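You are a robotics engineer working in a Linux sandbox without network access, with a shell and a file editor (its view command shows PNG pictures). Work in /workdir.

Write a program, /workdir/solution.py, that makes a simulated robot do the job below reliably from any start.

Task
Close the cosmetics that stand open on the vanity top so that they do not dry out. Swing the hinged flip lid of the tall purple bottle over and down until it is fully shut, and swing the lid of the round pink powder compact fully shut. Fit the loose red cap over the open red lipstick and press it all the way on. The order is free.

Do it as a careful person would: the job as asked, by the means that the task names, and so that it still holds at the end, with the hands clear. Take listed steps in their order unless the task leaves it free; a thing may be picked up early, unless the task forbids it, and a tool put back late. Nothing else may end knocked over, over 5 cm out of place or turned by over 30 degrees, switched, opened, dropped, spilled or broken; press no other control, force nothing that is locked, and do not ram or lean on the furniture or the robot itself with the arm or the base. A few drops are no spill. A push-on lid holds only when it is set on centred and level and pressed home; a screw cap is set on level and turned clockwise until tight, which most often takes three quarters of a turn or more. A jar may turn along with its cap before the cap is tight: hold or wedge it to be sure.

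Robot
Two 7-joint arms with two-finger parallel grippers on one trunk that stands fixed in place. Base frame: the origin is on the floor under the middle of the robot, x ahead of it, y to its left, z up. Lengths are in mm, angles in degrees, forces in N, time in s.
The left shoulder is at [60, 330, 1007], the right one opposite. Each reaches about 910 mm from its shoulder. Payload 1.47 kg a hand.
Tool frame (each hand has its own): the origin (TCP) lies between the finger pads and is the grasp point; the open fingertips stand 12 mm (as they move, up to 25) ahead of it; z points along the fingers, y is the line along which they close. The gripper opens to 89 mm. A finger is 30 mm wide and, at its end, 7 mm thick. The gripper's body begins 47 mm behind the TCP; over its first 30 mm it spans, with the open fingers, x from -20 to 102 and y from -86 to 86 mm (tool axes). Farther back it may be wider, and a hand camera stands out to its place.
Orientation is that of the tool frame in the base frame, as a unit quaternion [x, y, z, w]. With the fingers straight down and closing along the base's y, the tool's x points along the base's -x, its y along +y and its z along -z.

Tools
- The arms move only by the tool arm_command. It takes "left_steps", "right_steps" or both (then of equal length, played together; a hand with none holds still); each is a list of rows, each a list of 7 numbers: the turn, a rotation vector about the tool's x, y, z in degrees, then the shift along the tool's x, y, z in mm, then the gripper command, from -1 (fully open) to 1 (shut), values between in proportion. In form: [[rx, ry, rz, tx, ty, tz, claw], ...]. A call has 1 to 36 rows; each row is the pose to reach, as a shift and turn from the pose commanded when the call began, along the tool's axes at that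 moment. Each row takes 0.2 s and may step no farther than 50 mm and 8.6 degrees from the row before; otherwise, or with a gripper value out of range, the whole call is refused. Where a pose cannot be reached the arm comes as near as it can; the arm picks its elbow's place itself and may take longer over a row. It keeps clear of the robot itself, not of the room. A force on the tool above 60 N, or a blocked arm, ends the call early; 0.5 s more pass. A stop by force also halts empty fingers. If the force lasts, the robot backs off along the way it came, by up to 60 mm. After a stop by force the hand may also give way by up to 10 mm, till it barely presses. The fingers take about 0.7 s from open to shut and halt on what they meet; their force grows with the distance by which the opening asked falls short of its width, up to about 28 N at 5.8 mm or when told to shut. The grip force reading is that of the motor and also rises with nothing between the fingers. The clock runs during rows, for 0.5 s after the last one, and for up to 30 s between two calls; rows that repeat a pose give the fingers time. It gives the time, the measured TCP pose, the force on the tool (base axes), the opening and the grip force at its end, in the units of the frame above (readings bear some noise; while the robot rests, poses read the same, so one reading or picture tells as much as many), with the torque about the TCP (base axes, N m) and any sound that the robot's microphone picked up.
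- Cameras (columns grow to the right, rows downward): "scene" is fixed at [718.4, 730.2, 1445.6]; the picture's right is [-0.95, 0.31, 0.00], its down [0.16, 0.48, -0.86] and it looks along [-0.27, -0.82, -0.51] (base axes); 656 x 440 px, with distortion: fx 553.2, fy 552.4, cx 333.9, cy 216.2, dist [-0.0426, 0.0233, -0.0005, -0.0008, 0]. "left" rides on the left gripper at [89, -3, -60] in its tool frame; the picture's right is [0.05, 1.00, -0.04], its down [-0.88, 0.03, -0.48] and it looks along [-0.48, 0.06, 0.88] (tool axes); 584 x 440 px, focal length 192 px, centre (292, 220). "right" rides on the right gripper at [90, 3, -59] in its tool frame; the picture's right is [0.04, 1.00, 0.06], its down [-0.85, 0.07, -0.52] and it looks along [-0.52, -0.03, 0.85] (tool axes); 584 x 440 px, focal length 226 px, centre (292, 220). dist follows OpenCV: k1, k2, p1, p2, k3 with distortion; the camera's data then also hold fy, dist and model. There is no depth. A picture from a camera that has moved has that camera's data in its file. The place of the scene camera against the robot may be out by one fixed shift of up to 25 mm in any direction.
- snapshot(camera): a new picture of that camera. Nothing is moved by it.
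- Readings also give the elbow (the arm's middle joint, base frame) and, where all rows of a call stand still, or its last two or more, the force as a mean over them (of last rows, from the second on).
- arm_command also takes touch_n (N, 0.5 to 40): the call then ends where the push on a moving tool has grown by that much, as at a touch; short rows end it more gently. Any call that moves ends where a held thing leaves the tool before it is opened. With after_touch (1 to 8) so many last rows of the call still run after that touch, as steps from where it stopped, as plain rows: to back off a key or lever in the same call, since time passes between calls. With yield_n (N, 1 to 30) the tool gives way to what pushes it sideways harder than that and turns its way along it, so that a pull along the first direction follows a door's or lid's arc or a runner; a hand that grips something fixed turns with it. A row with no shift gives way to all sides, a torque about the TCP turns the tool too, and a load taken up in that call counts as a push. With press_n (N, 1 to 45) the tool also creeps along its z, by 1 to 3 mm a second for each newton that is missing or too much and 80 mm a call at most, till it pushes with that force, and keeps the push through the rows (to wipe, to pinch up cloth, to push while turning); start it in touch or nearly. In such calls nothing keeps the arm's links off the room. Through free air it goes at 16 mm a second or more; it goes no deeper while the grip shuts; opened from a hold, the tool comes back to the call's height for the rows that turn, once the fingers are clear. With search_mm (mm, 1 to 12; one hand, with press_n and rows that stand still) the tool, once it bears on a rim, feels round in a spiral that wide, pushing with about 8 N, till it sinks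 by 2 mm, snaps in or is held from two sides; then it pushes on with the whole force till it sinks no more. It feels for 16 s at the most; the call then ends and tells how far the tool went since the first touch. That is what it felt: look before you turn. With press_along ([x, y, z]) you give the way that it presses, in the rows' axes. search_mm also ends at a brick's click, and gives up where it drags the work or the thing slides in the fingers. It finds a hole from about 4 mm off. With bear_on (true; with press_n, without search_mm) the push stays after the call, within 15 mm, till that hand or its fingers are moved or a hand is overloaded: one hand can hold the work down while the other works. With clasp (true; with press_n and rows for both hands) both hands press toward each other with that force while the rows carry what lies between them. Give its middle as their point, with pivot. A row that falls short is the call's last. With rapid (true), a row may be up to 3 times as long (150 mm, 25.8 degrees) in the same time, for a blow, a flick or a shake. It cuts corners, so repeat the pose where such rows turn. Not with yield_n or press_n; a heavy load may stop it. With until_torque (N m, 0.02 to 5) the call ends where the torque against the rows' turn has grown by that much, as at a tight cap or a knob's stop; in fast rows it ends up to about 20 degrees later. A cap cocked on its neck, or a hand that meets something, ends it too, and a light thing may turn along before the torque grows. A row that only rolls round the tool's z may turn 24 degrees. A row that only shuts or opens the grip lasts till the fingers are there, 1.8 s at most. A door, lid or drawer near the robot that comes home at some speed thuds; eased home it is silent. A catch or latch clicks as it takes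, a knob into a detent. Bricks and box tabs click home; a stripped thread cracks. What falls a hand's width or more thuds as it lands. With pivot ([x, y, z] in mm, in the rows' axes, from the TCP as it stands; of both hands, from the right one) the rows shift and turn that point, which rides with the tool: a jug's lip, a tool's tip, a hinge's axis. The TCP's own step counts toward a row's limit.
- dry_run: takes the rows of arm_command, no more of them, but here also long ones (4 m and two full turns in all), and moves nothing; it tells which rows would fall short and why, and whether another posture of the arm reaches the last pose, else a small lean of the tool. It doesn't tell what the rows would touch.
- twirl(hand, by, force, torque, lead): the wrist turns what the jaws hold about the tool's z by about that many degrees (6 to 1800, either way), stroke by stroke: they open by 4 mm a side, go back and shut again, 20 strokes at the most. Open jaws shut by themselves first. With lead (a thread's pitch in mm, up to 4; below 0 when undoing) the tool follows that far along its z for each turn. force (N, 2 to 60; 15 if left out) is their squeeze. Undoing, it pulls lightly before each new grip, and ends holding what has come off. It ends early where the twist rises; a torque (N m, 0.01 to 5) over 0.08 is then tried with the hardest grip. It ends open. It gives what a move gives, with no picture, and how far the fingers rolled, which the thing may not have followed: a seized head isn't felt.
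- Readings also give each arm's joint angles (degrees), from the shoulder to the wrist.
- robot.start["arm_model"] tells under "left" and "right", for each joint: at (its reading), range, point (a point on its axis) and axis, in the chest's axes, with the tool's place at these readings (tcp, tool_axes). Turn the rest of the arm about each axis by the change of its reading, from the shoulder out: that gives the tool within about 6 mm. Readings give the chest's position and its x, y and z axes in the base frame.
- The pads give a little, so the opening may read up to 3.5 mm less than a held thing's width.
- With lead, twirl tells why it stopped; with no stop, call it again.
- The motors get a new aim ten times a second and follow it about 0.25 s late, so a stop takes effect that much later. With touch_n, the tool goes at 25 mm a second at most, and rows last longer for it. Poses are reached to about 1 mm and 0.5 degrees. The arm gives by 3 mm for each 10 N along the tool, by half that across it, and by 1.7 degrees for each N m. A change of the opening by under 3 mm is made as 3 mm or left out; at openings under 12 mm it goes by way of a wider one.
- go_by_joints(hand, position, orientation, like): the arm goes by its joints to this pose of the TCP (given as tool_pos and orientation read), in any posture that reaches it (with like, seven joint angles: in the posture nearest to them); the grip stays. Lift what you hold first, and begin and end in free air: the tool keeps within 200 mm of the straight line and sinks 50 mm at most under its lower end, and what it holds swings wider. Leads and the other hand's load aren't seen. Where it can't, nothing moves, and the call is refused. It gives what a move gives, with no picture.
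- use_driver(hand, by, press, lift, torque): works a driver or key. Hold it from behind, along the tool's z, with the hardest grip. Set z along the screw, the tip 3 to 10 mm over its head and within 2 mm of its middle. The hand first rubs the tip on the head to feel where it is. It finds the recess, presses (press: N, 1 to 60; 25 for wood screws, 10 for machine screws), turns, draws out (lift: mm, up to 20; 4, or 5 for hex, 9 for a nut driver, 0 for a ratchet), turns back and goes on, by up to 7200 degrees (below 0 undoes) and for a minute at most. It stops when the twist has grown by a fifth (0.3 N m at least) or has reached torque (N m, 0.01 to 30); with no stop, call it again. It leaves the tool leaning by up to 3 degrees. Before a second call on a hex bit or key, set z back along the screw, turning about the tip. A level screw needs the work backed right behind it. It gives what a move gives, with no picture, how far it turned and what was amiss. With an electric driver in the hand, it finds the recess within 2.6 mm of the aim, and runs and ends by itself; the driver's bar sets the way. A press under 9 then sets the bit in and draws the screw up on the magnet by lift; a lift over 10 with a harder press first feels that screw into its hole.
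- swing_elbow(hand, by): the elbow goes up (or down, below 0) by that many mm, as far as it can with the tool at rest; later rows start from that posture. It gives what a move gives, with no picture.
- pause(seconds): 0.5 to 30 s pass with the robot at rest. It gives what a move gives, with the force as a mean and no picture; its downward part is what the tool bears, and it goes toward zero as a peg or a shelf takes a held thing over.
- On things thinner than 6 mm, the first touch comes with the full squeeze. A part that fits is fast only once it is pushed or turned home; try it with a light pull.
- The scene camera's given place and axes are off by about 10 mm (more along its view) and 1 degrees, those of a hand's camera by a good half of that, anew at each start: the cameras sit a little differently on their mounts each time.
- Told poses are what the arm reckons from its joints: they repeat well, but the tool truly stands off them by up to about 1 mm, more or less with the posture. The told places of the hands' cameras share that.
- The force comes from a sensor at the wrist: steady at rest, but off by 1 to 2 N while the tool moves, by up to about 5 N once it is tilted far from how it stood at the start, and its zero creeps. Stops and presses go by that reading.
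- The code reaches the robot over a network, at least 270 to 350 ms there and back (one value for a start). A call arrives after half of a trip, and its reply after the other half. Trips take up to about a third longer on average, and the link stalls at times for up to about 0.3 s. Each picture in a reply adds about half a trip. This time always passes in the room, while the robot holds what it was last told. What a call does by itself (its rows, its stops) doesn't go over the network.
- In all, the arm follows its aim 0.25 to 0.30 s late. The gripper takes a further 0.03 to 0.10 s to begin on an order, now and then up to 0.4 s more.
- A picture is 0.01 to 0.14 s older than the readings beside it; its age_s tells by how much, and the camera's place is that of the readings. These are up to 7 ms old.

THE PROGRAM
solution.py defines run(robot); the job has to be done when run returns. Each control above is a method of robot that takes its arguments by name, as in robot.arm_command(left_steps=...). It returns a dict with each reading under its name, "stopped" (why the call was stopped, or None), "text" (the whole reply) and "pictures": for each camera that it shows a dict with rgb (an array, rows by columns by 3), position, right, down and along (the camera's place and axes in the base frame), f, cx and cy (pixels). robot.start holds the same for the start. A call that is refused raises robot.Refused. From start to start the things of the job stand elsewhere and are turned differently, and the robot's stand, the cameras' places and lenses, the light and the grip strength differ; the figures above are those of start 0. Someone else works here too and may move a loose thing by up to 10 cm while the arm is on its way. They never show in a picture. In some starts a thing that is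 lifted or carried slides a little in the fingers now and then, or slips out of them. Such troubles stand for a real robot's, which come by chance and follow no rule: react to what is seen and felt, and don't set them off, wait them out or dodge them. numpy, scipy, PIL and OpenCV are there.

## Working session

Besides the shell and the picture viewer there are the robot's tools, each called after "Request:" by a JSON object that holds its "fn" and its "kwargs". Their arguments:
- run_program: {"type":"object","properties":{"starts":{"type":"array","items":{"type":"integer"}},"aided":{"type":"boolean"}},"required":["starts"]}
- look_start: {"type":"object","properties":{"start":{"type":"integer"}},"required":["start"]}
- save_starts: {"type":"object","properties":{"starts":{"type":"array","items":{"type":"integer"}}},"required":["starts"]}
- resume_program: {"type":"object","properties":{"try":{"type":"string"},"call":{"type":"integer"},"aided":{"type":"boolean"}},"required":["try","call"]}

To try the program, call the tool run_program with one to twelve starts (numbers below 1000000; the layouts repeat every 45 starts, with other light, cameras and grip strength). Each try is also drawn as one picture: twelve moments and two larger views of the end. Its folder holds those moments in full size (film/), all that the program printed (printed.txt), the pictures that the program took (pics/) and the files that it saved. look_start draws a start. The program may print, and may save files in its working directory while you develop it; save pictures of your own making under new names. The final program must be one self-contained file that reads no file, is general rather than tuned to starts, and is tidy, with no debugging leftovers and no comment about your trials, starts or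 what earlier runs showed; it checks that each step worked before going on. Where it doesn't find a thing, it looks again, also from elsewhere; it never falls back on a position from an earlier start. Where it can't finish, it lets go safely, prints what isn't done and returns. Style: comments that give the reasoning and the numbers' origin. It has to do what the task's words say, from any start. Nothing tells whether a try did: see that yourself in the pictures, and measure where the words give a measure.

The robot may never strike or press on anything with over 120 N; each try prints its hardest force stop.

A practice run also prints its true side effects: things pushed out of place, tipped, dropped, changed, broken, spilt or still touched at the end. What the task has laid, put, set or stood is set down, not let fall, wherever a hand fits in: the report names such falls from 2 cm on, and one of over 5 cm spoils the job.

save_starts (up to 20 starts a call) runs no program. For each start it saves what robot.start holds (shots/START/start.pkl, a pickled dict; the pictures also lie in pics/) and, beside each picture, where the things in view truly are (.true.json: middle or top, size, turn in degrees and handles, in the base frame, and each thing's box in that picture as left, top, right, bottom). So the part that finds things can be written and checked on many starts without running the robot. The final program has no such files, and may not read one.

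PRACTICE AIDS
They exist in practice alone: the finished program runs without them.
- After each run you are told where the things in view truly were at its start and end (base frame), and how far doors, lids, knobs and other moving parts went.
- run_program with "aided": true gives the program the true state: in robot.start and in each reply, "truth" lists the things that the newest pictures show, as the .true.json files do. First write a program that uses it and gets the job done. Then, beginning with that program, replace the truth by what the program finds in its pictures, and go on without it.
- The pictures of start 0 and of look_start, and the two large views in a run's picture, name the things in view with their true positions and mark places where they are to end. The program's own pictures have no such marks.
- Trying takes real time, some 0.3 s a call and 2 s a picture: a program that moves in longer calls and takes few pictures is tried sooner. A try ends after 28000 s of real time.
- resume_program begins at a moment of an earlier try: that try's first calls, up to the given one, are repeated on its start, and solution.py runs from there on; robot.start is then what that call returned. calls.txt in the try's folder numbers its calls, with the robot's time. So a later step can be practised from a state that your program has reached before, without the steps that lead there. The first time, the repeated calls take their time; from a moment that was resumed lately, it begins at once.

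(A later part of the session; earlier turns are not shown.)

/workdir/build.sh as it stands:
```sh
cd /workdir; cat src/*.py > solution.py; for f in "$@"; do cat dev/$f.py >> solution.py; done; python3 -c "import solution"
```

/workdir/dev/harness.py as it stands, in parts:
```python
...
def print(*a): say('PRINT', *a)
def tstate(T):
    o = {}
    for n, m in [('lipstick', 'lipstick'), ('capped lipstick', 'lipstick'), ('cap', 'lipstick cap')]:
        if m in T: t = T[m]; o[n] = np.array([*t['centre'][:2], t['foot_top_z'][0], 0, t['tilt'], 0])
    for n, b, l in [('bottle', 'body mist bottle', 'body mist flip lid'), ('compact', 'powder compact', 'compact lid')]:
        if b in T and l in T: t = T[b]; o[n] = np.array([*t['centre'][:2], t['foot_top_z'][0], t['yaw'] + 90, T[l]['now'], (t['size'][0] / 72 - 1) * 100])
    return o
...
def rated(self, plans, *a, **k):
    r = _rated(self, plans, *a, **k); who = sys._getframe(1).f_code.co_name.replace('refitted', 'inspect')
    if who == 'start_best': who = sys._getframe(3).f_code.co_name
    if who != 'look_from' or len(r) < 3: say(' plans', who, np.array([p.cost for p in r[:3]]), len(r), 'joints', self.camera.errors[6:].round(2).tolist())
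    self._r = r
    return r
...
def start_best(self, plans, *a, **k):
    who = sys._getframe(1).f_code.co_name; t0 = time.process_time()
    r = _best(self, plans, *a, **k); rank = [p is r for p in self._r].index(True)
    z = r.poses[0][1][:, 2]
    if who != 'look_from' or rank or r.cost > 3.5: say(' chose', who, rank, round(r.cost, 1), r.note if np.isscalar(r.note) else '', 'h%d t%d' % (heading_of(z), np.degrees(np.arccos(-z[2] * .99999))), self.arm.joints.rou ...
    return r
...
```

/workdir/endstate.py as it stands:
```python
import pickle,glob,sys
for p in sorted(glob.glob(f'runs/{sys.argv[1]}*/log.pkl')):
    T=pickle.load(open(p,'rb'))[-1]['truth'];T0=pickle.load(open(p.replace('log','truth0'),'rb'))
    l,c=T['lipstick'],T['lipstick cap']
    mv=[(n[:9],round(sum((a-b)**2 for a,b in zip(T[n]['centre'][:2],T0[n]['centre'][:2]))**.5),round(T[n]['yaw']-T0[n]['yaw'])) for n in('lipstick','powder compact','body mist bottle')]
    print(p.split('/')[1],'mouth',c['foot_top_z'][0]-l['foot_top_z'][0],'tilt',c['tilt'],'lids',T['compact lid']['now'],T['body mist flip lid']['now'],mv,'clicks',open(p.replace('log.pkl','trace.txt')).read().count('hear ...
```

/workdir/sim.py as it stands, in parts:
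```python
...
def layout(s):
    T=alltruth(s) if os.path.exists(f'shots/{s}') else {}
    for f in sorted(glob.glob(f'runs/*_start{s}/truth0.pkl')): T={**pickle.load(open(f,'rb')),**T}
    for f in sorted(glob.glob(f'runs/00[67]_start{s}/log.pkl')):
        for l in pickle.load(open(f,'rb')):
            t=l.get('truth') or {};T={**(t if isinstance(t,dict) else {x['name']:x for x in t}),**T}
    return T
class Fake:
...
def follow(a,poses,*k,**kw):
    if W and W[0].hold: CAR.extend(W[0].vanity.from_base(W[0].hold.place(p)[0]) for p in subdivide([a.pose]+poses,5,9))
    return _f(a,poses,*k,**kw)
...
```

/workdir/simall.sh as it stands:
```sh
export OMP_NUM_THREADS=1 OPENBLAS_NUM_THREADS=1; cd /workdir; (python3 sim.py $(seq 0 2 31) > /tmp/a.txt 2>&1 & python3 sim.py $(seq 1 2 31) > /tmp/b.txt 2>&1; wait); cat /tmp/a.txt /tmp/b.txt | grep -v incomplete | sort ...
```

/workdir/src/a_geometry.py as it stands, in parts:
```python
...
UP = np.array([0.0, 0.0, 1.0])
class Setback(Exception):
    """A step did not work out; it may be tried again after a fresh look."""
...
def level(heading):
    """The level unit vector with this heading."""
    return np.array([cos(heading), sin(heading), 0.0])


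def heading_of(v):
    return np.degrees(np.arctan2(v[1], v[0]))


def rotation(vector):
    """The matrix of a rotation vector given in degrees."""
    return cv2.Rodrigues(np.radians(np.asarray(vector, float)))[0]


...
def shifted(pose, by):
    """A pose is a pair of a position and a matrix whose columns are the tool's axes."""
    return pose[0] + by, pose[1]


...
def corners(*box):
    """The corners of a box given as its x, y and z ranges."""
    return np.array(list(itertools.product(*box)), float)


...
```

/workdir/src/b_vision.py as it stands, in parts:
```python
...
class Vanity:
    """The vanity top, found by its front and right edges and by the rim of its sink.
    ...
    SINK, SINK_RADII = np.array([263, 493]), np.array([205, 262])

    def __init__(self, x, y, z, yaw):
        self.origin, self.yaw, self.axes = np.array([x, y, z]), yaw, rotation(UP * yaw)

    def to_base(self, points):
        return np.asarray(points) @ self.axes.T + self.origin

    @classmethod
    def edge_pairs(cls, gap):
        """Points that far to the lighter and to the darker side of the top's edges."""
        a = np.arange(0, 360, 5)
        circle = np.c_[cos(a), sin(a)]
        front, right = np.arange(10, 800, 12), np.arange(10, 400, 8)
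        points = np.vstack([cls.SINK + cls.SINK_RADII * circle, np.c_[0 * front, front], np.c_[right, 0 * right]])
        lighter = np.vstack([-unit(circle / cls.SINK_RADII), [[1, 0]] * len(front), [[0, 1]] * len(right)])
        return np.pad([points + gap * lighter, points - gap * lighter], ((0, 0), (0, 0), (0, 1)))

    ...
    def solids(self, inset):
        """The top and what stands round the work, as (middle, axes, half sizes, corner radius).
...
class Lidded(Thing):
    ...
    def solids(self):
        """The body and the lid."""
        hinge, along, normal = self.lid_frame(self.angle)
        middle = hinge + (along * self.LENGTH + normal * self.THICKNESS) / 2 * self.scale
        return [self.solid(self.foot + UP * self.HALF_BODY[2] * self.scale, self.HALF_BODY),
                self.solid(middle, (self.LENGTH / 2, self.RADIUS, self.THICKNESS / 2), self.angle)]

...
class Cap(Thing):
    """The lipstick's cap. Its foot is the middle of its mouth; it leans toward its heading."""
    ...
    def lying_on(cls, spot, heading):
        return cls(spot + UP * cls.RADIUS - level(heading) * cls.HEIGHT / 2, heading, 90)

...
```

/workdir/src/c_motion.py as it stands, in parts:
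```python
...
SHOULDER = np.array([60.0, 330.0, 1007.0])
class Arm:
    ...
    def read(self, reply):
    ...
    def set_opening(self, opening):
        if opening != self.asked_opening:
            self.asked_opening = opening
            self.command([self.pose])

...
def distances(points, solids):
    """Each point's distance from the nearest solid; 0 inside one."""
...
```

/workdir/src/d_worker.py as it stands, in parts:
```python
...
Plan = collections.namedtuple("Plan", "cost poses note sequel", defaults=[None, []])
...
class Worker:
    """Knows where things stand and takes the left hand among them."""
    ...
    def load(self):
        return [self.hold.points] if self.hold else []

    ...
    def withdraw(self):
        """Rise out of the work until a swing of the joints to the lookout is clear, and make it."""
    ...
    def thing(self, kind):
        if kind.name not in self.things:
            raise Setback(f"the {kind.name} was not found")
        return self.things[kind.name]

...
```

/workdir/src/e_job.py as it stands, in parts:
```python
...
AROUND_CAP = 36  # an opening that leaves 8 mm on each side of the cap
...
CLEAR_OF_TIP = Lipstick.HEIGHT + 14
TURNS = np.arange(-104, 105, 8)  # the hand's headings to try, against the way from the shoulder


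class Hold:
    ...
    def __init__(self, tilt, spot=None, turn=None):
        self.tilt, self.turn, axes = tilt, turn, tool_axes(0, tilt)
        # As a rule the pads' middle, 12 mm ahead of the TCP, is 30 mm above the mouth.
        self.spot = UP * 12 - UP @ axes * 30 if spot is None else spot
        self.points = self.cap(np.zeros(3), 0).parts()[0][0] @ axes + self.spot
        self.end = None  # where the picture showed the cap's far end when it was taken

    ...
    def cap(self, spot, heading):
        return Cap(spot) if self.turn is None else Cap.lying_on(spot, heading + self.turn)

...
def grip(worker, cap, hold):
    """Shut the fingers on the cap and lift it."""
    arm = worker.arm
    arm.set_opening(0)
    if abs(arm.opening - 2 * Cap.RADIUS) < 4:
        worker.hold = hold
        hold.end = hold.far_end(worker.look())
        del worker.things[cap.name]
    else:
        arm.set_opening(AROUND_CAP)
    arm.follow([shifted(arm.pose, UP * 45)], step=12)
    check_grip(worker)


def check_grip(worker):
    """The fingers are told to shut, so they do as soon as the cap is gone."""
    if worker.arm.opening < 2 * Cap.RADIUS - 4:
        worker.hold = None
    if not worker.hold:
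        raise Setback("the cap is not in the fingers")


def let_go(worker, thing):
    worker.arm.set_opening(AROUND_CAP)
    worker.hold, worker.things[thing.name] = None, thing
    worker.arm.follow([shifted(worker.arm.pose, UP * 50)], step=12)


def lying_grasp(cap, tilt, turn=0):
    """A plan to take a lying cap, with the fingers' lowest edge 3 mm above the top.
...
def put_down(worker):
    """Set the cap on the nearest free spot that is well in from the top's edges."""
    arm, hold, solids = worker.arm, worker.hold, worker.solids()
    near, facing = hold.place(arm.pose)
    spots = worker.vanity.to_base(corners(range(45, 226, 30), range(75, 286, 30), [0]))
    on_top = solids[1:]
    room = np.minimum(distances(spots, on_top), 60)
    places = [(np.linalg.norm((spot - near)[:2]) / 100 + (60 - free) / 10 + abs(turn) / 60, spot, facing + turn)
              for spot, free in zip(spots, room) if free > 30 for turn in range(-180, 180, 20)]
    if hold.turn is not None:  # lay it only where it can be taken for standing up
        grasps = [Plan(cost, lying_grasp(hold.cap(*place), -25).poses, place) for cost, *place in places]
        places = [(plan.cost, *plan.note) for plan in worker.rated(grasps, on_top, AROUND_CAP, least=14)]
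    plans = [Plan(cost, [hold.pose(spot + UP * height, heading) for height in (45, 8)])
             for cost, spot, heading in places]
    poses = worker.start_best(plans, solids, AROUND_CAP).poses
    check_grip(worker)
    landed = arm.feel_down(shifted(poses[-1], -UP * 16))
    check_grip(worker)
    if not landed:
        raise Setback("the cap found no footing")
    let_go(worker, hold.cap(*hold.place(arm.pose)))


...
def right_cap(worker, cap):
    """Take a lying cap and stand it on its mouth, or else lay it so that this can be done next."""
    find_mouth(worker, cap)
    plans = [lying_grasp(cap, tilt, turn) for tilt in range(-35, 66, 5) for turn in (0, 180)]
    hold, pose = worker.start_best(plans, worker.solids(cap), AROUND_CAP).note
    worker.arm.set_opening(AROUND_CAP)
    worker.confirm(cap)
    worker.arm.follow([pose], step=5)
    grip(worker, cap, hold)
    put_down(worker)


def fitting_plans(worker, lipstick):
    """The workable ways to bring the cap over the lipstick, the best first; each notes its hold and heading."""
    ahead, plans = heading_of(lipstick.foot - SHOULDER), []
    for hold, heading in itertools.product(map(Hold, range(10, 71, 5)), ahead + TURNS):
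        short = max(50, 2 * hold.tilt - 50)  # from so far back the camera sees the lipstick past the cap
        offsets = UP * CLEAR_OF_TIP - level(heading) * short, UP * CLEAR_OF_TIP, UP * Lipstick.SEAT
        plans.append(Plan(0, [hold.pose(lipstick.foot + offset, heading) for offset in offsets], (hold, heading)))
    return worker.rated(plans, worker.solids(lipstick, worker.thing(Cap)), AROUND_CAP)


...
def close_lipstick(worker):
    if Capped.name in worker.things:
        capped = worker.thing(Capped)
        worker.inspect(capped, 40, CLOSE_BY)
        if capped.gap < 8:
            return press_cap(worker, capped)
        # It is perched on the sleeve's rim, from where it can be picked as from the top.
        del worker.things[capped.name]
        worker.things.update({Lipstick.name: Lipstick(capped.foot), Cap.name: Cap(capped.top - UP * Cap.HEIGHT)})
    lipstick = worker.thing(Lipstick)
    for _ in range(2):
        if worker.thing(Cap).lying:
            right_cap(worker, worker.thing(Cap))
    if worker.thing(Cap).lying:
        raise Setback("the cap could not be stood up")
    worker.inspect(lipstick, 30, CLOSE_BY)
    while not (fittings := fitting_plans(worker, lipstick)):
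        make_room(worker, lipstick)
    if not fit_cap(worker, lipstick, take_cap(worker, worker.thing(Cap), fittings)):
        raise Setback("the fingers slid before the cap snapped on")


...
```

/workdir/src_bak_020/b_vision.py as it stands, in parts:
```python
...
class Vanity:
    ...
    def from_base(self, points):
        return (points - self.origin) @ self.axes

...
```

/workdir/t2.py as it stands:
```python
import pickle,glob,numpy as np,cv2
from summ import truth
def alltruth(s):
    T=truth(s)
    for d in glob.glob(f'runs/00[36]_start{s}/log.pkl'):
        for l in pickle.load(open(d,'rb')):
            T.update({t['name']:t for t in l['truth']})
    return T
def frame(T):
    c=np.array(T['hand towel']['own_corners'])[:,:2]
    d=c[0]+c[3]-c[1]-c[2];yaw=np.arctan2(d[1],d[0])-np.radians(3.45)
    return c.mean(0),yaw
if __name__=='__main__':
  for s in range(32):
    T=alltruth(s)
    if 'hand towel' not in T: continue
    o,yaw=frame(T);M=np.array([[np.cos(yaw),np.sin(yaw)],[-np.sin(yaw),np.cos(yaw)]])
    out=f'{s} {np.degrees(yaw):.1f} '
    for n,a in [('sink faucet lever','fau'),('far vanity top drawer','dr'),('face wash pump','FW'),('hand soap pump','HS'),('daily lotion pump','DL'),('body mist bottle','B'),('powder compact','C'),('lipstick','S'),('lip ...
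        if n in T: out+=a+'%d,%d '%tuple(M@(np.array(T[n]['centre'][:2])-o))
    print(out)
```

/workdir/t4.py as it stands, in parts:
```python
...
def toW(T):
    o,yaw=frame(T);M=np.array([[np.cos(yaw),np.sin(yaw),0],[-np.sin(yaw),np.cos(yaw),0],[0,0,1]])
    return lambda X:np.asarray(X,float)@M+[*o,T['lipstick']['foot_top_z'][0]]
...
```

```bash
cd /workdir && python3 -c "
import pickle;print(pickle.load(open('shots/15/start.pkl','rb'))['arm_model']['left']['range'])"; awk '$1>=36 && $1<=100' runs/024_start121/trace.txt | grep -v " dry " | cut -c1-150 | head; grep " dry " runs/024_start121/trace.txt | awk '{print $1}' | tr '\n' ' '; for f in runs/0{17,18,24}*/trace.txt; do echo -n "$(grep -c ' dry ' $f) "; done
```

```text
[[-175.0, 175.0], [-116.0, 118.0], [-175.0, 175.0], [-3.0, 181.0], [-175.0, 175.0], [-95.0, 178.0], [-175.0, 175.0]]
39 mv 56.1 [504.9, 160.2, 908.4] h1 t24 F [-0.2, 0.3, 0.1] w 0.0 q [20, -5, 2, 142, -25, 22, 46]    
43 mv 60.9 [609.2, 152.0, 952.6] h-136 t4 F [-0.1, 0.2, 0.3] w 0.0 q [19, 23, -4, 88, 6, 71, 55]    
95 mv 82.0 [609.0, 152.4, 1113.0] h-136 t4 F [-0.1, 0.0, -0.1] w 0.0 q [18, 27, -3, 56, 5, 99, 57]    
96 mv 84.2 [492.9, 147.0, 1246.6] h-22 t40 F [0.0, 0.0, 0.1] w 0.0 q [22, -26, 0, 114, 0, 52, 0]    
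98 mv 89.0 [574.9, 155.0, 910.5] h18 t42 F [0.1, 0.0, 0.2] w 0.0 q [24, 5, 0, 129, -71, 29, -50]    
99 mv 90.4 [574.9, 154.6, 910.8] h18 t43 F [0.2, -0.1, 0.3] w 30.1 q [24, 5, 0, 129, -71, 29, -50]    
46 47 48 49 50 51 52 53 54 55 56 57 58 59 60 61 62 63 64 65 66 67 68 69 70 71 72 73 74 75 76 77 78 79 80 81 82 83 84 85 86 87 88 89 90 91 92 93 0 0 0 0 0 0 0 0 0 0 24 0 0 0 0 36 0 0 6 24 0 48 0 0 20 0 6 0 0 0 0 0 
```

```bash
cd /workdir && cat > t38.py <<'E'
from sim import *
import collections
rng=np.random.default_rng(1);C=collections.Counter()
for s in range(0,32):
    T=layout(s);ts=S.tstate(T);ts.pop('capped lipstick',0)
    if len(ts)<4: continue
    w=Worker(Fake(s));w.vanity=van=Vanity(*toW(T)([-287,45,0]),np.degrees(frame(T)[1]));w.daring=1
    for c in (Bottle,Compact,Lipstick): t=c([0,0,0]);t.state=ts[c.name].copy();t.state[4]=0;w.things[c.name]=t
    sol=w.solids();a,b=ts['cap'][:3],ts['lipstick'][:3]
    for k in range(12):
        p=a+(b-a)*rng.uniform(0,.8);h=rng.uniform(0,360);p=p+level(h)*25+np.r_[rng.normal(0,15,2),0]
        free=lambda p:distances(Cap.lying_on(p,h).foot+np.outer(np.linspace(5,38,6),level(h)),sol[1:]).min()>10.4
        if not free(p): continue
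        d=level(h+90*rng.choice([-1,1]))
        for _ in range(int(rng.exponential(30))):
            if free(p+d): p=p+d
        if van.from_base(p)[:2].min()<3: C['off']+=1;continue
        cap=Cap.lying_on(p,h)
        side=[lying_grasp(cap,t,u) for t in range(-35,66,5) for u in(0,180)]
        r=w.rated(side,sol,36)
        if r: C['stand' if r[0].note[0].turn is None else 'lay']+=1;continue
        C['blocked']+=1
        mv=lambda pl,by:pl._replace(poses=[shifted(q,by) for q in pl.poses])
        n=bool(w.rated(side,sol,27));C['narrow']+=n
        al=bool(w.rated([mv(pl,cap.axis*x) for pl in side for x in(-14,14)],sol,27));C['narrow+along']+=al
        ends=[lying_grasp(cap,t,u) for t in range(-35,66,5) for u in(90,270)]
        e=bool(w.rated(ends,sol,55));C['ends']+=e
        e2=bool(w.rated([mv(pl,d*x) for pl in ends for x in(-7,0,7)],sol,55));C['ends+off']+=e2
        sk=bool(w.rated([lying_grasp(cap,t,u) for t in range(-35,66,5) for u in(-25,25,155,205)],sol,42));C['skew']+=sk
        C['any']+=n or al or e2
print(C)
E
python3 t38.py | tail -3
```

```text
Counter({'stand': 134, 'lay': 113, 'blocked': 44, 'any': 38, 'ends': 36, 'ends+off': 36, 'narrow+along': 20, 'skew': 20, 'off': 10, 'narrow': 3})
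```

```bash
cd /workdir && python3 - <<'E'
def sub(p,a,b):
    s=open(p).read();assert s.count(a)==1,(p,a);open(p,'w').write(s.replace(a,b))
p='src/e_job.py'
sub(p,'''        self.end = None  # where''','''        self.width = Cap.HEIGHT if turn in BY_THE_ENDS else 2 * Cap.RADIUS
        self.opening = round(self.width + AROUND_CAP - 2 * Cap.RADIUS)
        self.end = None  # where''')
sub(p,'''against the way from the shoulder
''','''against the way from the shoulder
BY_THE_SIDES, BY_THE_ENDS = (0, 180), (90, 270)  # a lying cap's turns against the hand
''')
sub(p,"    if abs(arm.opening - 2 * Cap.RADIUS) < 4:","    if abs(arm.opening - hold.width) < 4:")
sub(p,"""    else:
        arm.set_opening(AROUND_CAP)""","""    else:
        arm.set_opening(hold.opening)""")
sub(p,"""def let_go(worker, thing):
    worker.arm.set_opening(AROUND_CAP)""","""def let_go(worker, thing):
    worker.arm.set_opening(worker.hold.opening)""")
sub(p,"""    arm, hold, solids = worker.arm, worker.hold, worker.solids()
""","""    check_grip(worker)
    arm, hold, solids = worker.arm, worker.hold, worker.solids()
""")
sub(p,"    poses = worker.start_best(plans, solids, AROUND_CAP).poses","    poses = worker.start_best(plans, solids, hold.opening).poses")
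sub(p,'''    plans = [lying_grasp(cap, tilt, turn) for tilt in range(-35, 66, 5) for turn in (0, 180)]
    hold, pose = worker.start_best(plans, worker.solids(cap), AROUND_CAP).note
    worker.arm.set_opening(AROUND_CAP)
''','''    for turns in (BY_THE_SIDES, BY_THE_ENDS):  # if it has rolled up against something, only its ends are free
        plans = [lying_grasp(cap, tilt, turn) for tilt in range(-35, 66, 5) for turn in turns]
        opening = plans[0].note[0].opening
        if worker.rated(plans, worker.solids(cap), opening):
            break
    hold, pose = worker.start_best(plans, worker.solids(cap), opening).note
    worker.arm.set_opening(opening)
''')
sub(p,'''        short = max(50, 2 * hold.tilt - 50)  # from so far back the camera sees the lipstick past the cap
''','''        # The hand stops so far short that the camera sees the lipstick past the cap; with some
        # to spare, unless that would hold the cap out over the floor.
        at_edge = not worker.vanity.is_under(lipstick.foot - level(heading) * 70)
        short = max(20 if at_edge else 50, 1.8 * hold.tilt - 35)
''')
sub('src/b_vision.py','''    @classmethod
    def edge_pairs''','''    def is_under(self, point):
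        x, y, _ = (point - self.origin) @ self.axes
        return 0 < x < self.DEPTH and 0 < y < self.WIDTH

    @classmethod
    def edge_pairs''')
E
cat > dev/z.py <<'E'
_fit_cap, _right_cap, N = fit_cap, right_cap, collections.Counter()
def fit_cap(w, *a):
    N['fit'] += 1
    if N['fit'] > 1: return _fit_cap(w, *a)
    sp = w.vanity.to_base(corners(range(100, 170, 20), range(90, 201, 20), [0]))
    spot = sp[distances(sp, w.solids()[1:]).argmax()] + UP * 45
    w.start_best([Plan(0, [w.hold.pose(spot, heading_of(spot - SHOULDER) + t)]) for t in range(-90, 91, 10)], w.solids(), 36)
    w.arm.follow([(w.arm.pose[0], w.arm.pose[1] @ rotation([0, -25, 0]))])
    w.arm.set_opening(36); w.arm.set_opening(0)
    raise Setback("test drop")
def right_cap(w, cap):
    global BY_THE_SIDES
    N['right'] += 1
    BY_THE_SIDES = BY_THE_ENDS if N['right'] == 1 else (0, 180)
    print("right_cap", N['right'])
    return _right_cap(w, cap)
E
sh build.sh harness; sh simall.sh | sed 's/swin.*take/take/' | grep -E '^(4|30|5|31|7|26) |!'; sh build.sh harness z
```

```text
4 take 3.1 t10 | fit_ 1.1 t10 carry [18. 51.] [ 90. 105.] cap [101.  71.] lip [38. 51.] 2s
5 take 3.0 t10 | fit_ 1.0 t10 carry [43. 83.] [139. 105.] cap [115.  83.] lip [ 61. 130.] 2s
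7 take 11.5 t60 | fit_ 6.9 t60 carry [41. 67.] [76. 80.] cap [41. 71.] lip [239.  76.] 2s
26 take 8.1 t50 | fit_ 3.7 t50 carry [70. 19.] [113.  80.] cap [ 70. 113.] lip [239.  19.] 2s
30 take 3.1 t10 | fit_ 1.1 t10 carry [ 7. 59.] [ 84. 105.] cap [115.  69.] lip [26. 59.] 3s
31 take 3.1 t10 | fit_ 1.1 t10 carry [46. 56.] [118. 105.] cap [ 51. 118.] lip [66. 56.] 3s
```

Request:
{"fn": "run_program", "kwargs": {"starts": [94,120,108,119], "aided": true}}

```text
start 94: the program ran to its end; ended at 472 s after 321 calls; force stops 0; side effects: none; picture: runs/025_start94/film.png
truly, at the start (base frame, mm): body mist flip lid middle [773.0, 75.0, 1018.0], turned to 125.2 degrees (shut 0.0, open 150.0); compact lid middle [647.0, 99.0, 871.0], turned to 103.3 degrees (shut 0.0, open 120.0); lipstick middle [591.0, -49.0, 861.0], turned -89.0 degrees
truly, at the end (base frame, mm): body mist flip lid middle [782.0, 46.0, 1010.0], turned to -0.0 degrees (shut 0.0, open 150.0); compact lid middle [626.0, 57.0, 842.0], turned to -0.0 degrees (shut 0.0, open 120.0); lipstick middle [592.0, -50.0, 861.0], turned -90.0 degrees; lipstick cap middle [592.0, -50.0, 879.0], turned 59.0 degrees; powder compact middle [626.0, 57.0, 833.0], turned -25.0 degrees
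truly, parts that move: body mist flip lid turns from 0 (shut) to 150 (open) degrees: 125.2 at the start, -0 to 125.2 on the way, -0 at the end; compact lid turns from 0 (shut) to 120 (open) degrees: 103.3 at the start, -0 to 103.3 on the way, -0 at the end; face wash pump slides from 0 (shut) to 14 (open) mm: -0 at the start, -0 to -0 on the way, -0 at the end; hand soap pump slides from 0 (shut) to 14 (open) mm: -0 at the start, -0 to -0 on the way, -0 at the end; far vanity top drawer slides from 0 (shut) to 379 (open) mm: -0 at the start, -0 to -0 on the way, -0 at the end; daily lotion pump slides from 0 (shut) to 14 (open) mm: -0 at the start, -0 to -0 on the way, -0 at the end; sink faucet lever turns from 0 (shut) to 30 (open) degrees: -0 at the start, -0 to -0 on the way, -0 at the end; sink drain rod slides from 0 (shut) to 16 (open) mm: -0 at the start, -0 to -0 on the way, -0 at the end
Setback: test drop.
Setback: the cap is not in the fingers.
right_cap 1
Setback: stopped in row 28 (left hand): the held thing left the tool; the commanded pose is now the measured one.
Setback: the cap is not in the fingers.
right_cap 2
right_cap 3
The compact is closed.
The bottle is closed.
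The lipstick is closed.

start 120: the program ran to its end; ended at 500 s after 368 calls; force stops 0; side effects: none; picture: runs/025_start120/film.png
truly, at the start (base frame, mm): body mist flip lid middle [715.0, 105.0, 1012.0], turned to 130.0 degrees (shut 0.0, open 150.0); compact lid middle [535.0, 161.0, 866.0], turned to 108.5 degrees (shut 0.0, open 120.0); lipstick middle [531.0, -26.0, 856.0], turned 29.0 degrees; powder compact middle [565.0, 120.0, 828.0], turned 36.0 degrees
truly, at the end (base frame, mm): body mist flip lid middle [738.0, 83.0, 1005.0], turned to -0.0 degrees (shut 0.0, open 150.0); compact lid middle [565.0, 119.0, 838.0], turned to -0.0 degrees (shut 0.0, open 120.0); lipstick middle [536.0, -28.0, 856.0], turned 31.0 degrees; lipstick cap middle [536.0, -28.0, 874.0], turned 91.0 degrees; powder compact middle [565.0, 119.0, 828.0], turned 36.0 degrees; body mist bottle middle [738.0, 84.0, 912.0], turned 47.0 degrees; face wash pump middle [832.0, 112.0, 982.0], slid to -0.0 (shut 0.0, open 14.0)
truly, parts that move: body mist flip lid turns from 0 (shut) to 150 (open) degrees: 130 at the start, -0 to 130 on the way, -0 at the end; compact lid turns from 0 (shut) to 120 (open) degrees: 108.5 at the start, -0 to 108.8 on the way, -0 at the end; face wash pump slides from 0 (shut) to 14 (open) mm: -0 at the start, -0 to -0 on the way, -0 at the end; hand soap pump slides from 0 (shut) to 14 (open) mm: -0 at the start, -0 to -0 on the way, -0 at the end; daily lotion pump slides from 0 (shut) to 14 (open) mm: -0 at the start, -0 to -0 on the way, -0 at the end; far vanity top drawer slides from 0 (shut) to 379 (open) mm: 0 at the start, 0 to 0 on the way, 0 at the end; sink faucet lever turns from 0 (shut) to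 30 (open) degrees: -0 at the start, -0 to -0 on the way, -0 at the end; sink drain rod slides from 0 (shut) to 16 (open) mm: -0 at the start, -0 to -0 on the way, -0 at the end
Setback: test drop.
Setback: the cap is not in the fingers.
right_cap 1
right_cap 2
Setback: the cap could not be stood up.
right_cap 3
The compact is closed.
The bottle is closed.
The lipstick is closed.

start 108: the program ran to its end; ended at 510 s after 347 calls; force stops 0; side effects: none; picture: runs/025_start108/film.png
truly, at the start (base frame, mm): body mist flip lid middle [746.0, 22.0, 999.0], turned to 140.5 degrees (shut 0.0, open 150.0); compact lid middle [568.0, 140.0, 858.0], turned to 96.7 degrees (shut 0.0, open 120.0); lipstick middle [724.0, -101.0, 846.0], turned 47.0 degrees; powder compact middle [597.0, 106.0, 818.0], turned 39.0 degrees
truly, at the end (base frame, mm): body mist flip lid middle [761.0, -7.0, 994.0], turned to -0.0 degrees (shut 0.0, open 150.0); compact lid middle [598.0, 106.0, 827.0], turned to -0.0 degrees (shut 0.0, open 120.0); lipstick middle [724.0, -100.0, 846.0], turned 47.0 degrees; powder compact middle [598.0, 106.0, 818.0], turned 39.0 degrees
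truly, parts that move: body mist flip lid turns from 0 (shut) to 150 (open) degrees: 140.5 at the start, -0 to 140.5 on the way, -0 at the end; compact lid turns from 0 (shut) to 120 (open) degrees: 96.7 at the start, -0 to 97 on the way, -0 at the end; face wash pump slides from 0 (shut) to 14 (open) mm: -0 at the start, -0 to -0 on the way, -0 at the end; daily lotion pump slides from 0 (shut) to 14 (open) mm: -0 at the start, -0 to -0 on the way, -0 at the end; far vanity top drawer slides from 0 (shut) to 379 (open) mm: 0 at the start, 0 to 0 on the way, 0 at the end; hand soap pump slides from 0 (shut) to 14 (open) mm: -0 at the start, -0 to -0 on the way, -0 at the end; sink faucet lever turns from 0 (shut) to 30 (open) degrees: -0 at the start, -0 to -0 on the way, -0 at the end; sink drain rod slides from 0 (shut) to 16 (open) mm: -0 at the start, -0 to -0 on the way, -0 at the end
Setback: test drop.
Setback: the cap is not in the fingers.
right_cap 1
right_cap 2
Setback: the cap could not be stood up.
right_cap 3
The compact is closed.
The bottle is closed.
The lipstick is closed.

start 119: the program ran to its end; ended at 514 s after 339 calls; force stops 0; side effects: none; picture: runs/025_start119/film.png
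truly, at the start (base frame, mm): body mist flip lid middle [722.0, 96.0, 1015.0], turned to 124.4 degrees (shut 0.0, open 150.0); compact lid middle [609.0, 197.0, 869.0], turned to 100.0 degrees (shut 0.0, open 120.0); lipstick middle [619.0, -66.0, 858.0], turned 11.0 degrees; lipstick cap middle [608.0, 41.0, 847.0], turned 145.0 degrees
truly, at the end (base frame, mm): body mist flip lid middle [739.0, 71.0, 1007.0], turned to -0.0 degrees (shut 0.0, open 150.0); compact lid middle [629.0, 155.0, 839.0], turned to -0.0 degrees (shut 0.0, open 120.0); lipstick middle [619.0, -68.0, 858.0], turned 11.0 degrees; body mist bottle middle [738.0, 72.0, 914.0], turned 34.0 degrees; lipstick cap middle [619.0, -68.0, 875.0], turned 39.0 degrees; powder compact middle [629.0, 155.0, 830.0], turned 26.0 degrees
truly, parts that move: body mist flip lid turns from 0 (shut) to 150 (open) degrees: 124.4 at the start, -0 to 124.4 on the way, -0 at the end; compact lid turns from 0 (shut) to 120 (open) degrees: 100 at the start, -0 to 100.6 on the way, -0 at the end; face wash pump slides from 0 (shut) to 14 (open) mm: -0 at the start, -0 to -0 on the way, -0 at the end; daily lotion pump slides from 0 (shut) to 14 (open) mm: -0 at the start, -0 to -0 on the way, -0 at the end; far vanity top drawer slides from 0 (shut) to 379 (open) mm: 0 at the start, 0 to 0 on the way, 0 at the end; sink faucet lever turns from 0 (shut) to 30 (open) degrees: -0 at the start, -0 to -0 on the way, -0 at the end; sink drain rod slides from 0 (shut) to 16 (open) mm: -0 at the start, -0 to -0 on the way, -0 at the end; sink stopper slides from 0 (shut) to 16 (open) mm: 0 at the start, 0 to 0 on the way, 0 at the end
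Setback: test drop.
Setback: the cap is not in the fingers.
right_cap 1
right_cap 2
Setback: the cap could not be stood up.
right_cap 3
The compact is closed.
The bottle is closed.
The lipstick is closed.
```

```bash
cd /workdir && sed -i 's/Cap.lying_on(spot, heading + self.turn)/Cap.lying_on(spot, heading - self.turn)/' src/e_job.py && python3 endstate.py 025; grep -B7 "left the tool'" runs/025_start94/trace.txt | sed 's/ q \[[^]]*\]//' | cut -c1-200; for s in 120 108 119; do grep -A4 " w 4[0-9]" runs/025_start$s/trace.txt | grep " mv" | sed 's/ q \[[^]]*\]//;s/F \[[^]]*\]//' | cut -c1-140 | head -4; done;  tac runs/025_start120/trace.txt | awk '{print} /chose fit_cap/{exit}' | tac | sed 's/ q \[[^]]*\]//' | cut -c1-200 | head -24
```

```text
025_start108 mouth 28.0 tilt 0 lids -0.0 -0.0 [('lipstick', 1, 0), ('powder co', 1, 0), ('body mist', 0, 0)] clicks 3
025_start119 mouth 28.0 tilt 0 lids -0.0 -0.0 [('lipstick', 2, 0), ('powder co', 1, 0), ('body mist', 0, 0)] clicks 3
025_start120 mouth 29.0 tilt 0 lids -0.0 -0.0 [('lipstick', 5, 2), ('powder co', 1, 0), ('body mist', 1, 0)] clicks 3
025_start94 mouth 29.0 tilt 0 lids -0.0 -0.0 [('lipstick', 1, -1), ('powder co', 2, 0), ('body mist', 0, 0)] clicks 3
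162 mv 241.3 [674.5, -24.2, 902.9] h-92 t15 F [-0.1, 0.0, -0.2] w 58.0    
  fit confirm cap [28] q1.00 [697.6 -17.6 837.9 177.3  90.    0. ] d [ 0.2 -0.5  0. ] err [ 21.6  -1.6  14.9 177.3   2.    0. ]
165 mv 246.2 [675.7, -23.8, 857.7] h-93 t15 F [-0.6, 0.2, -0.8] w 58.0    
166 mv 248.2 [675.6, -23.9, 858.0] h-93 t14 F [-0.4, 0.4, -0.2] w 44.0    
169 mv 251.8 [675.1, -23.4, 902.5] h-93 t14 F [-0.6, 0.1, -0.4] w 44.0     |ipstick cap [676, -16, 883, 88, -96.0]
 plans put_down [3.8 4.  4.1] 108 joints [-0.0, 0.02, -0.07, -0.04, -0.03]
 plans put_down [8.2 8.4 8.5] 66 joints [-0.0, 0.02, -0.07, -0.04, -0.03]
171 mv 258.8 [609.3, 155.2, 906.0] h-152 t15 F [0.0, -0.1, 0.2] w 19.6   ['stopped in row 28: the held thing left the tool']  |ipstick cap [709, 111, 844, 80, -16.0]
201 mv 257.4 [634.1, 4.3, 854.9] h33 t24  w 44.4     |ipstick cap [631, 3, 833, 88, -151.0]
204 mv 260.8 [633.9, 4.1, 900.0] h33 t24  w 44.4     |ipstick cap [631, 3, 878, 88, -151.0]
206 mv 263.6 [614.4, -10.7, 900.1] h-7 t25  w 44.4     |ipstick cap [611, -10, 878, 88, 169.0]
207 mv 269.5 [615.4, -9.5, 854.9] h-5 t25  w 44.4 touch_n [-0.02, 0.01, 0.0] ['stopped in row 25: TOUCH']  |ipstick cap [612, -9, 833, 88, 1
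189 mv 268.9 [634.1, -41.4, 842.3] h-62 t9  w 43.9    
192 mv 272.6 [633.2, -41.3, 887.4] h-62 t9  w 43.9     |ipstick cap [628, -31, 867, 88, 119.0]
194 mv 274.6 [622.4, -56.7, 887.7] h-65 t10  w 43.9     |ipstick cap [618, -47, 867, 89, 118.0]
195 mv 280.6 [622.1, -56.5, 842.8] h-65 t10  w 43.9 touch_n [-0.01, 0.07, -0.01] ['stopped in row 26: TOUCH']  |ipstick cap [617, -47, 823, 
183 mv 270.2 [600.8, 35.9, 852.6] h80 t0  w 44.3     |ipstick cap [601, 36, 835, 88, -16.0]
186 mv 273.8 [600.9, 36.2, 897.8] h80 t0  w 44.3     |ipstick cap [601, 36, 880, 88, -16.0]
188 mv 275.8 [567.5, 28.0, 898.3] h-72 t0  w 44.3     |ipstick cap [568, 28, 881, 88, -15.0]
189 mv 281.7 [569.1, 28.1, 852.7] h-54 t0  w 44.3 touch_n [-0.02, -0.07, 0.0] ['stopped in row 25: TOUCH']  |ipstick cap [569, 28, 835, 88, 
 chose fit_cap 0 1.1  h-13 t10 [-87 -25 119 106  23  54  10] cpu 0.0
  fit confirm lipstick [51] q0.82 [530.1 -26.6 823.4   2.4  -0.    0.2] d [-0.3 -0.  -0. ] err [-0.9 -0.6  0.4  2.4 -0.   0.2]
329 mv 443.3 [529.5, -26.1, 946.6] h-14 t9 F [0.0, 0.0, 0.5] w 20.4     |ipstick cap [532, -26, 926, 1, 88.0]
330 mv 444.8 [528.6, -26.2, 940.0] h-10 t10 F [0.3, 0.1, 0.1] w 20.4 touch_n [-0.01, 0.04, 0.01]   |ipstick cap [531, -27, 919, 0, 88.0]
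331 mv 446.0 [529.1, -26.0, 934.1] h-14 t9 F [-0.2, -0.2, 0.4] w 20.4 touch_n [0.02, -0.02, 0.02]   |ipstick cap [531, -26, 913, 1, 88.0]
332 mv 447.4 [529.8, -25.6, 926.6] h-13 t10 F [0.0, 0.1, -0.1] w 20.4 touch_n [-0.01, -0.02, 0.01]   |ipstick cap [532, -26, 906, 0, 88.0]
333 mv 448.8 [528.8, -26.9, 919.8] h-13 t10 F [0.0, -0.2, 0.3] w 20.4     |ipstick cap [531, -27, 899, 0, 88.0]
334 mv 450.0 [529.0, -25.8, 915.9] h-13 t9 F [0.1, 0.2, 0.1] w 20.4     |ipstick cap [531, -26, 895, 1, 88.0]
335 mv 451.8 [529.4, -26.1, 911.7] h-13 t9 F [0.2, 0.1, 0.4] w 20.4 touch_n [-0.01, 0.05, 0.0] ['stopped in row 4: TOUCH']  |ipstick cap [532, -26, 891, 1, 88.0]
336 mv 453.1 [529.5, -26.1, 911.5] h-13 t9 F [0.2, -0.2, 0.2] w 20.4 touch_n [0.03, 0.03, 0.01] ['stopped in row 3: TOUCH']  |lipstick [531, -26, 856, 0, 30.0]
337 mv 454.5 [529.7, -26.2, 911.4] h-15 t10 F [-2.2, 1.2, 7.9] w 20.4 press [0.1, 0.08, 0.02]   |lipstick [532, -27, 856, 0, 30.0] |ipstick cap [532, -27, 891, 1, 88.0]
338 mv 455.7 [529.4, -25.7, 902.5] h-11 t9 F [0.1, -0.1, 0.3] w 20.4 press [0.01, 0.02, 0.02]   |lipstick [531, -26, 856, 1, 28.0] |ipstick cap [531, -26, 882, 1, 89.0]
339 mv 456.8 [528.9, -25.9, 903.0] h-15 t9 F [0.2, 0.5, 0.3] w 20.4 press [-0.07, 0.04, 0.0]   |ipstick cap [531, -26, 882, 0, 88.0]
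340 mv 458.8 [529.2, -26.0, 895.9] h-15 t9 F [0.1, 0.1, 0.8] w 20.4 touch_n [-0.04, -0.03, 0.0] ['stopped in row 6: TOUCH']  |lipstick [531, -27, 856, 0, 29.0] |ipstick cap [531, -27, 875, 0, 88.0]
341 mv 460.1 [529.0, -26.4, 895.9] h-11 t9 F [-0.2, 0.2, 0.8] w 20.4 touch_n [-0.03, -0.01, 0.01] ['stopped in row 2: TOUCH'] 
342 mv 461.4 [530.3, -26.8, 895.6] h-12 t10 F [-1.5, -0.1, 7.7] w 20.4 press [-0.01, -0.02, 0.0]   |lipstick [532, -27, 856, 0, 29.0] |ipstick cap [532, -27, 875, 0, 88.0]
343 mv 462.6 [530.1, -27.0, 895.5] h-12 t10 F [1.5, -0.5, 11.9] w 20.4 press [-0.08, -0.13, 0.01]  
344 mv 463.8 [530.3, -26.9, 895.4] h-12 t9 F [3.8, -2.3, 22.8] w 20.4 press [-0.23, -0.3, 0.0]  
345 mv 465.0 [528.9, -26.8, 895.1] h-11 t10 F [7.3, -3.1, 26.8] w 20.4 press [-0.24, -0.44, 0.01]   |lipstick [531, -27, 856, 0, 29.0] |ipstick cap [531, -27, 875, 0, 88.0]
346 mv 467.3 [524.4, -25.0, 888.8] h-8 t8 F [2.2, -1.0, 24.4] w 20.4 press [-0.09, -0.02, 0.01] ['heard: snap']  |lipstick [528, -25, 857, 2, 31.0] |ipstick cap [527, -25, 874, 3, 91.0]
347 mv 468.7 [529.2, -25.9, 888.8] h-12 t10 F [0.1, 0.1, 0.2] w 20.4 press [-0.03, 0.03, 0.01]   |lipstick [534, -27, 857, 4, 32.0] |ipstick cap [533, -27, 874, 4, 91.0]
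348 mv 469.9 [529.3, -26.0, 888.8] h-12 t10 F [0.2, 0.2, 0.4] w 35.6     |lipstick [536, -28, 856, 1, 31.0] |ipstick cap [536, -28, 874, 1, 91.0]
349 mv 471.8 [529.4, -25.7, 938.6] h-12 t10 F [0.1, -0.1, 0.2] w 35.6     |lipstick [536, -28, 856, 0, 31.0] |ipstick cap [536, -28, 874, 0, 91.0]
351 mv 474.4 [507.6, 30.5, 1125.4] h-12 t10 F [0.1, -0.1, 0.5] w 35.6    
```

```bash
cd /workdir && python3 - <<'E'
def sub(p,a,b):
    s=open(p).read();assert s.count(a)==1,(p,a);open(p,'w').write(s.replace(a,b))
p='src/e_job.py'
sub(p,'''            right_cap(worker, worker.thing(Cap))
''','''            right_cap(worker, worker.thing(Cap))
            worker.withdraw()  # turning the cap over winds the joints up
''')
E
sh build.sh harness z
```

```text
(no output)
```

Request:
{"fn": "run_program", "kwargs": {"starts": [94,46,74], "aided": true}}

```text
start 94: the program ran to its end; ended at 410 s after 277 calls; force stops 0; side effects: none; picture: runs/026_start94/film.png
truly, at the start (base frame, mm): body mist flip lid middle [773.0, 75.0, 1018.0], turned to 125.2 degrees (shut 0.0, open 150.0); compact lid middle [647.0, 99.0, 871.0], turned to 103.3 degrees (shut 0.0, open 120.0); lipstick middle [591.0, -49.0, 861.0], turned -89.0 degrees
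truly, at the end (base frame, mm): body mist flip lid middle [782.0, 46.0, 1010.0], turned to -0.0 degrees (shut 0.0, open 150.0); compact lid middle [629.0, 58.0, 842.0], turned to -0.0 degrees (shut 0.0, open 120.0); lipstick middle [591.0, -50.0, 861.0], turned -89.0 degrees; lipstick cap middle [591.0, -50.0, 879.0], turned 27.0 degrees; powder compact middle [629.0, 58.0, 833.0], turned -25.0 degrees
truly, parts that move: body mist flip lid turns from 0 (shut) to 150 (open) degrees: 125.2 at the start, -0 to 125.2 on the way, -0 at the end; compact lid turns from 0 (shut) to 120 (open) degrees: 103.3 at the start, -0 to 103.3 on the way, -0 at the end; face wash pump slides from 0 (shut) to 14 (open) mm: -0 at the start, -0 to -0 on the way, -0 at the end; hand soap pump slides from 0 (shut) to 14 (open) mm: -0 at the start, -0 to -0 on the way, -0 at the end; far vanity top drawer slides from 0 (shut) to 379 (open) mm: -0 at the start, -0 to -0 on the way, -0 at the end; sink faucet lever turns from 0 (shut) to 30 (open) degrees: -0 at the start, -0 to -0 on the way, -0 at the end; daily lotion pump slides from 0 (shut) to 14 (open) mm: -0 at the start, -0 to -0 on the way, -0 at the end; sink drain rod slides from 0 (shut) to 16 (open) mm: -0 at the start, -0 to -0 on the way, -0 at the end
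Setback: test drop.
Setback: the cap is not in the fingers.
right_cap 1
Setback: there is no clear way for the hand.
right_cap 2
The compact is closed.
The bottle is closed.
The lipstick is closed.

start 46: the program ran to its end; ended at 423 s after 280 calls; force stops 0; side effects: none; picture: runs/026_start46/film.png
truly, at the start (base frame, mm): body mist flip lid middle [725.0, -15.0, 1016.0], turned to 139.0 degrees (shut 0.0, open 150.0); compact lid middle [613.0, 135.0, 876.0], turned to 104.2 degrees (shut 0.0, open 120.0); lipstick middle [614.0, -76.0, 863.0], turned 44.0 degrees; powder compact middle [569.0, 110.0, 835.0], turned -60.0 degrees; lipstick cap middle [541.0, -72.0, 852.0], turned 133.0 degrees
truly, at the end (base frame, mm): body mist flip lid middle [734.0, -47.0, 1012.0], turned to -0.0 degrees (shut 0.0, open 150.0); compact lid middle [569.0, 108.0, 845.0], turned to -0.0 degrees (shut 0.0, open 120.0); lipstick middle [615.0, -76.0, 863.0], turned 44.0 degrees; lipstick cap middle [615.0, -76.0, 880.0], turned -162.0 degrees; powder compact middle [569.0, 108.0, 835.0], turned -60.0 degrees
truly, parts that move: body mist flip lid turns from 0 (shut) to 150 (open) degrees: 139 at the start, 0 to 139 on the way, -0 at the end; compact lid turns from 0 (shut) to 120 (open) degrees: 104.2 at the start, -0 to 104.8 on the way, -0 at the end; face wash pump slides from 0 (shut) to 14 (open) mm: -0 at the start, -0 to -0 on the way, -0 at the end; hand soap pump slides from 0 (shut) to 14 (open) mm: -0 at the start, -0 to -0 on the way, -0 at the end; daily lotion pump slides from 0 (shut) to 14 (open) mm: -0 at the start, -0 to -0 on the way, -0 at the end; far vanity top drawer slides from 0 (shut) to 379 (open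) mm: 0 at the start, 0 to 0 on the way, 0 at the end; sink faucet lever turns from 0 (shut) to 30 (open) degrees: -0 at the start, -0 to -0 on the way, -0 at the end; sink drain rod slides from 0 (shut) to 16 (open) mm: -0 at the start, -0 to -0 on the way, -0 at the end
Setback: test drop.
Setback: the cap is not in the fingers.
right_cap 1
right_cap 2
The compact is closed.
The bottle is closed.
The lipstick is closed.

start 74: the program ran to its end; ended at 709 s after 444 calls; force stops 0; side effects: none; picture: runs/026_start74/film.png
truly, at the start (base frame, mm): body mist flip lid middle [722.0, 96.0, 1015.0], turned to 124.4 degrees (shut 0.0, open 150.0); compact lid middle [609.0, 196.0, 869.0], turned to 100.0 degrees (shut 0.0, open 120.0); lipstick middle [619.0, -66.0, 858.0], turned 11.0 degrees
truly, at the end (base frame, mm): body mist flip lid middle [739.0, 71.0, 1007.0], turned to -0.0 degrees (shut 0.0, open 150.0); compact lid middle [628.0, 157.0, 839.0], turned to -0.0 degrees (shut 0.0, open 120.0); lipstick middle [620.0, -66.0, 858.0], turned 11.0 degrees; body mist bottle middle [738.0, 72.0, 914.0], turned 34.0 degrees; powder compact middle [628.0, 157.0, 830.0], turned 26.0 degrees; lipstick cap middle [620.0, -66.0, 875.0], turned 108.0 degrees
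truly, parts that move: body mist flip lid turns from 0 (shut) to 150 (open) degrees: 124.4 at the start, -0 to 124.4 on the way, -0 at the end; compact lid turns from 0 (shut) to 120 (open) degrees: 100 at the start, -0 to 100.4 on the way, -0 at the end; face wash pump slides from 0 (shut) to 14 (open) mm: -0 at the start, -0 to -0 on the way, -0 at the end; hand soap pump slides from 0 (shut) to 14 (open) mm: -0 at the start, -0 to -0 on the way, -0 at the end; daily lotion pump slides from 0 (shut) to 14 (open) mm: -0 at the start, -0 to -0 on the way, -0 at the end; far vanity top drawer slides from 0 (shut) to 379 (open) mm: 0 at the start, 0 to 0 on the way, 0 at the end; sink faucet lever turns from 0 (shut) to 30 (open) degrees: -0 at the start, -0 to -0 on the way, -0 at the end; sink drain rod slides from 0 (shut) to 16 (open) mm: -0 at the start, -0 to -0 on the way, -0 at the end
Setback: the compact's lid did not catch.
Setback: the compact's lid did not catch.
Setback: test drop.
Setback: the cap is not in the fingers.
right_cap 1
right_cap 2
Setback: the compact's lid did not catch.
Setback: the compact's lid did not catch.
The compact is closed.
The bottle is closed.
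The lipstick is closed.
```

```bash
cd /workdir; awk '/chose push_shut/{print} /press/&&!/chose/{print} /did not catch/{print}' runs/026_start74/trace.txt | sed 's/ q \[[^]]*\]//;s/ w 0.0 press//;s/ mv [0-9.]*//' | cut -c1-150 > /tmp/p.txt; head -12 /tmp/p.txt; echo ...; grep -B4 -A1 "did not catch" /tmp/p.txt | tail -n +6; grep -B3 "heard" /tmp/p.txt | tail -4
```

```text
 chose push_shut 0 1.5  h-61 t25 [ 25  15 -12 111  32  42 -69] cpu 0.1
PRINT Setback: the compact's lid did not catch.
 chose push_shut 0 1.3  h-61 t15 [ 24  17  -9 106  18  48 -58] cpu 0.1
PRINT Setback: the compact's lid did not catch.
 chose push_shut 0 1.5  h24 t45 [ 13  18  16  90 -51  53  77] cpu 3.4
126 [740.9, 55.6, 1040.2] h23 t45 F [-0.2, 1.9, 5.5] [-0.13, -0.01, -0.14]   |mist bottle [738, 71, 914, 0, 34.0]
127 [739.8, 56.6, 1039.4] h23 t45 F [2.6, 0.1, 13.8] [-0.16, -0.16, -0.16]   |st flip lid 5 |mist bottle [738, 72, 914, 0, 34.0]
128 [740.3, 56.1, 1036.9] h24 t44 F [2.5, -2.2, 20.4] [-0.13, -0.26, -0.14] ['heard: click']  |st flip lid 0
129 [740.0, 56.3, 1037.1] h23 t45 F [-0.7, 1.9, 2.6] [-0.16, -0.04, -0.17]  
290 [618.3, -56.9, 902.5] h-91 t50 F [-0.1, 0.5, 0.2] w 20.8 press [-0.02, -0.03, 0.01]   |ipstick cap [619, -67, 887, 0, 109.0]
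291 [618.6, -56.7, 902.7] h-91 t50 F [0.0, 0.7, -0.1] w 20.8 press [-0.07, -0.02, 0.0]   |ipstick cap [619, -67, 888, 0, 109.0]
294 [619.4, -57.6, 891.8] h-91 t50 F [-1.0, 1.6, 7.1] w 20.8 press [-0.01, 0.11, -0.05]   |lipstick [620, -67, 858, 0, 11.0] |ipstick cap [620, -67, 8
...
--
328 [616.3, 131.0, 862.3] h-31 t25 F [0.3, -2.7, 36.5] [-0.11, 0.02, 0.0]  
329 [616.5, 131.0, 862.3] h-32 t24 F [3.1, -3.2, 35.6] [-0.16, -0.03, -0.03]  
330 [616.2, 131.1, 862.3] h-32 t25 F [4.7, -4.0, 34.4] [-0.2, -0.12, -0.03]  
331 [615.2, 131.5, 862.5] h-31 t24 F [-1.0, 1.1, 2.8] [-0.11, 0.01, -0.03]   |der compact [630, 156, 830, 0, 27.0]
PRINT Setback: the compact's lid did not catch.
 chose push_shut 0 1.3  h-46 t25 [ 20  12  -4 116  26  32 -51] cpu 0.1
PRINT Setback: the compact's lid did not catch.
 chose push_shut 0 1.2  h13 t15 [ 24  15  -7 104  -8  48  35] cpu 0.1
 chose push_shut 0 1.2  h13 t15 [ 24  15  -7 104  -8  48  35] cpu 0.1
422 [649.5, 133.9, 872.2] h11 t15 F [-1.3, 1.1, 6.2] [-0.11, 0.08, -0.02]  
423 [650.2, 133.3, 871.5] h14 t15 F [-3.0, 1.4, 14.7] [-0.13, 0.22, -0.02]   |compact lid 2 |der compact [630, 156, 830, 1, 26.0]
424 [650.5, 133.0, 869.2] h12 t15 F [-0.6, 0.2, 18.4] [-0.19, 0.2, 0.0] ['heard: click']  |compact lid 0 |der compact [631, 156, 830, 0, 26.0]
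```

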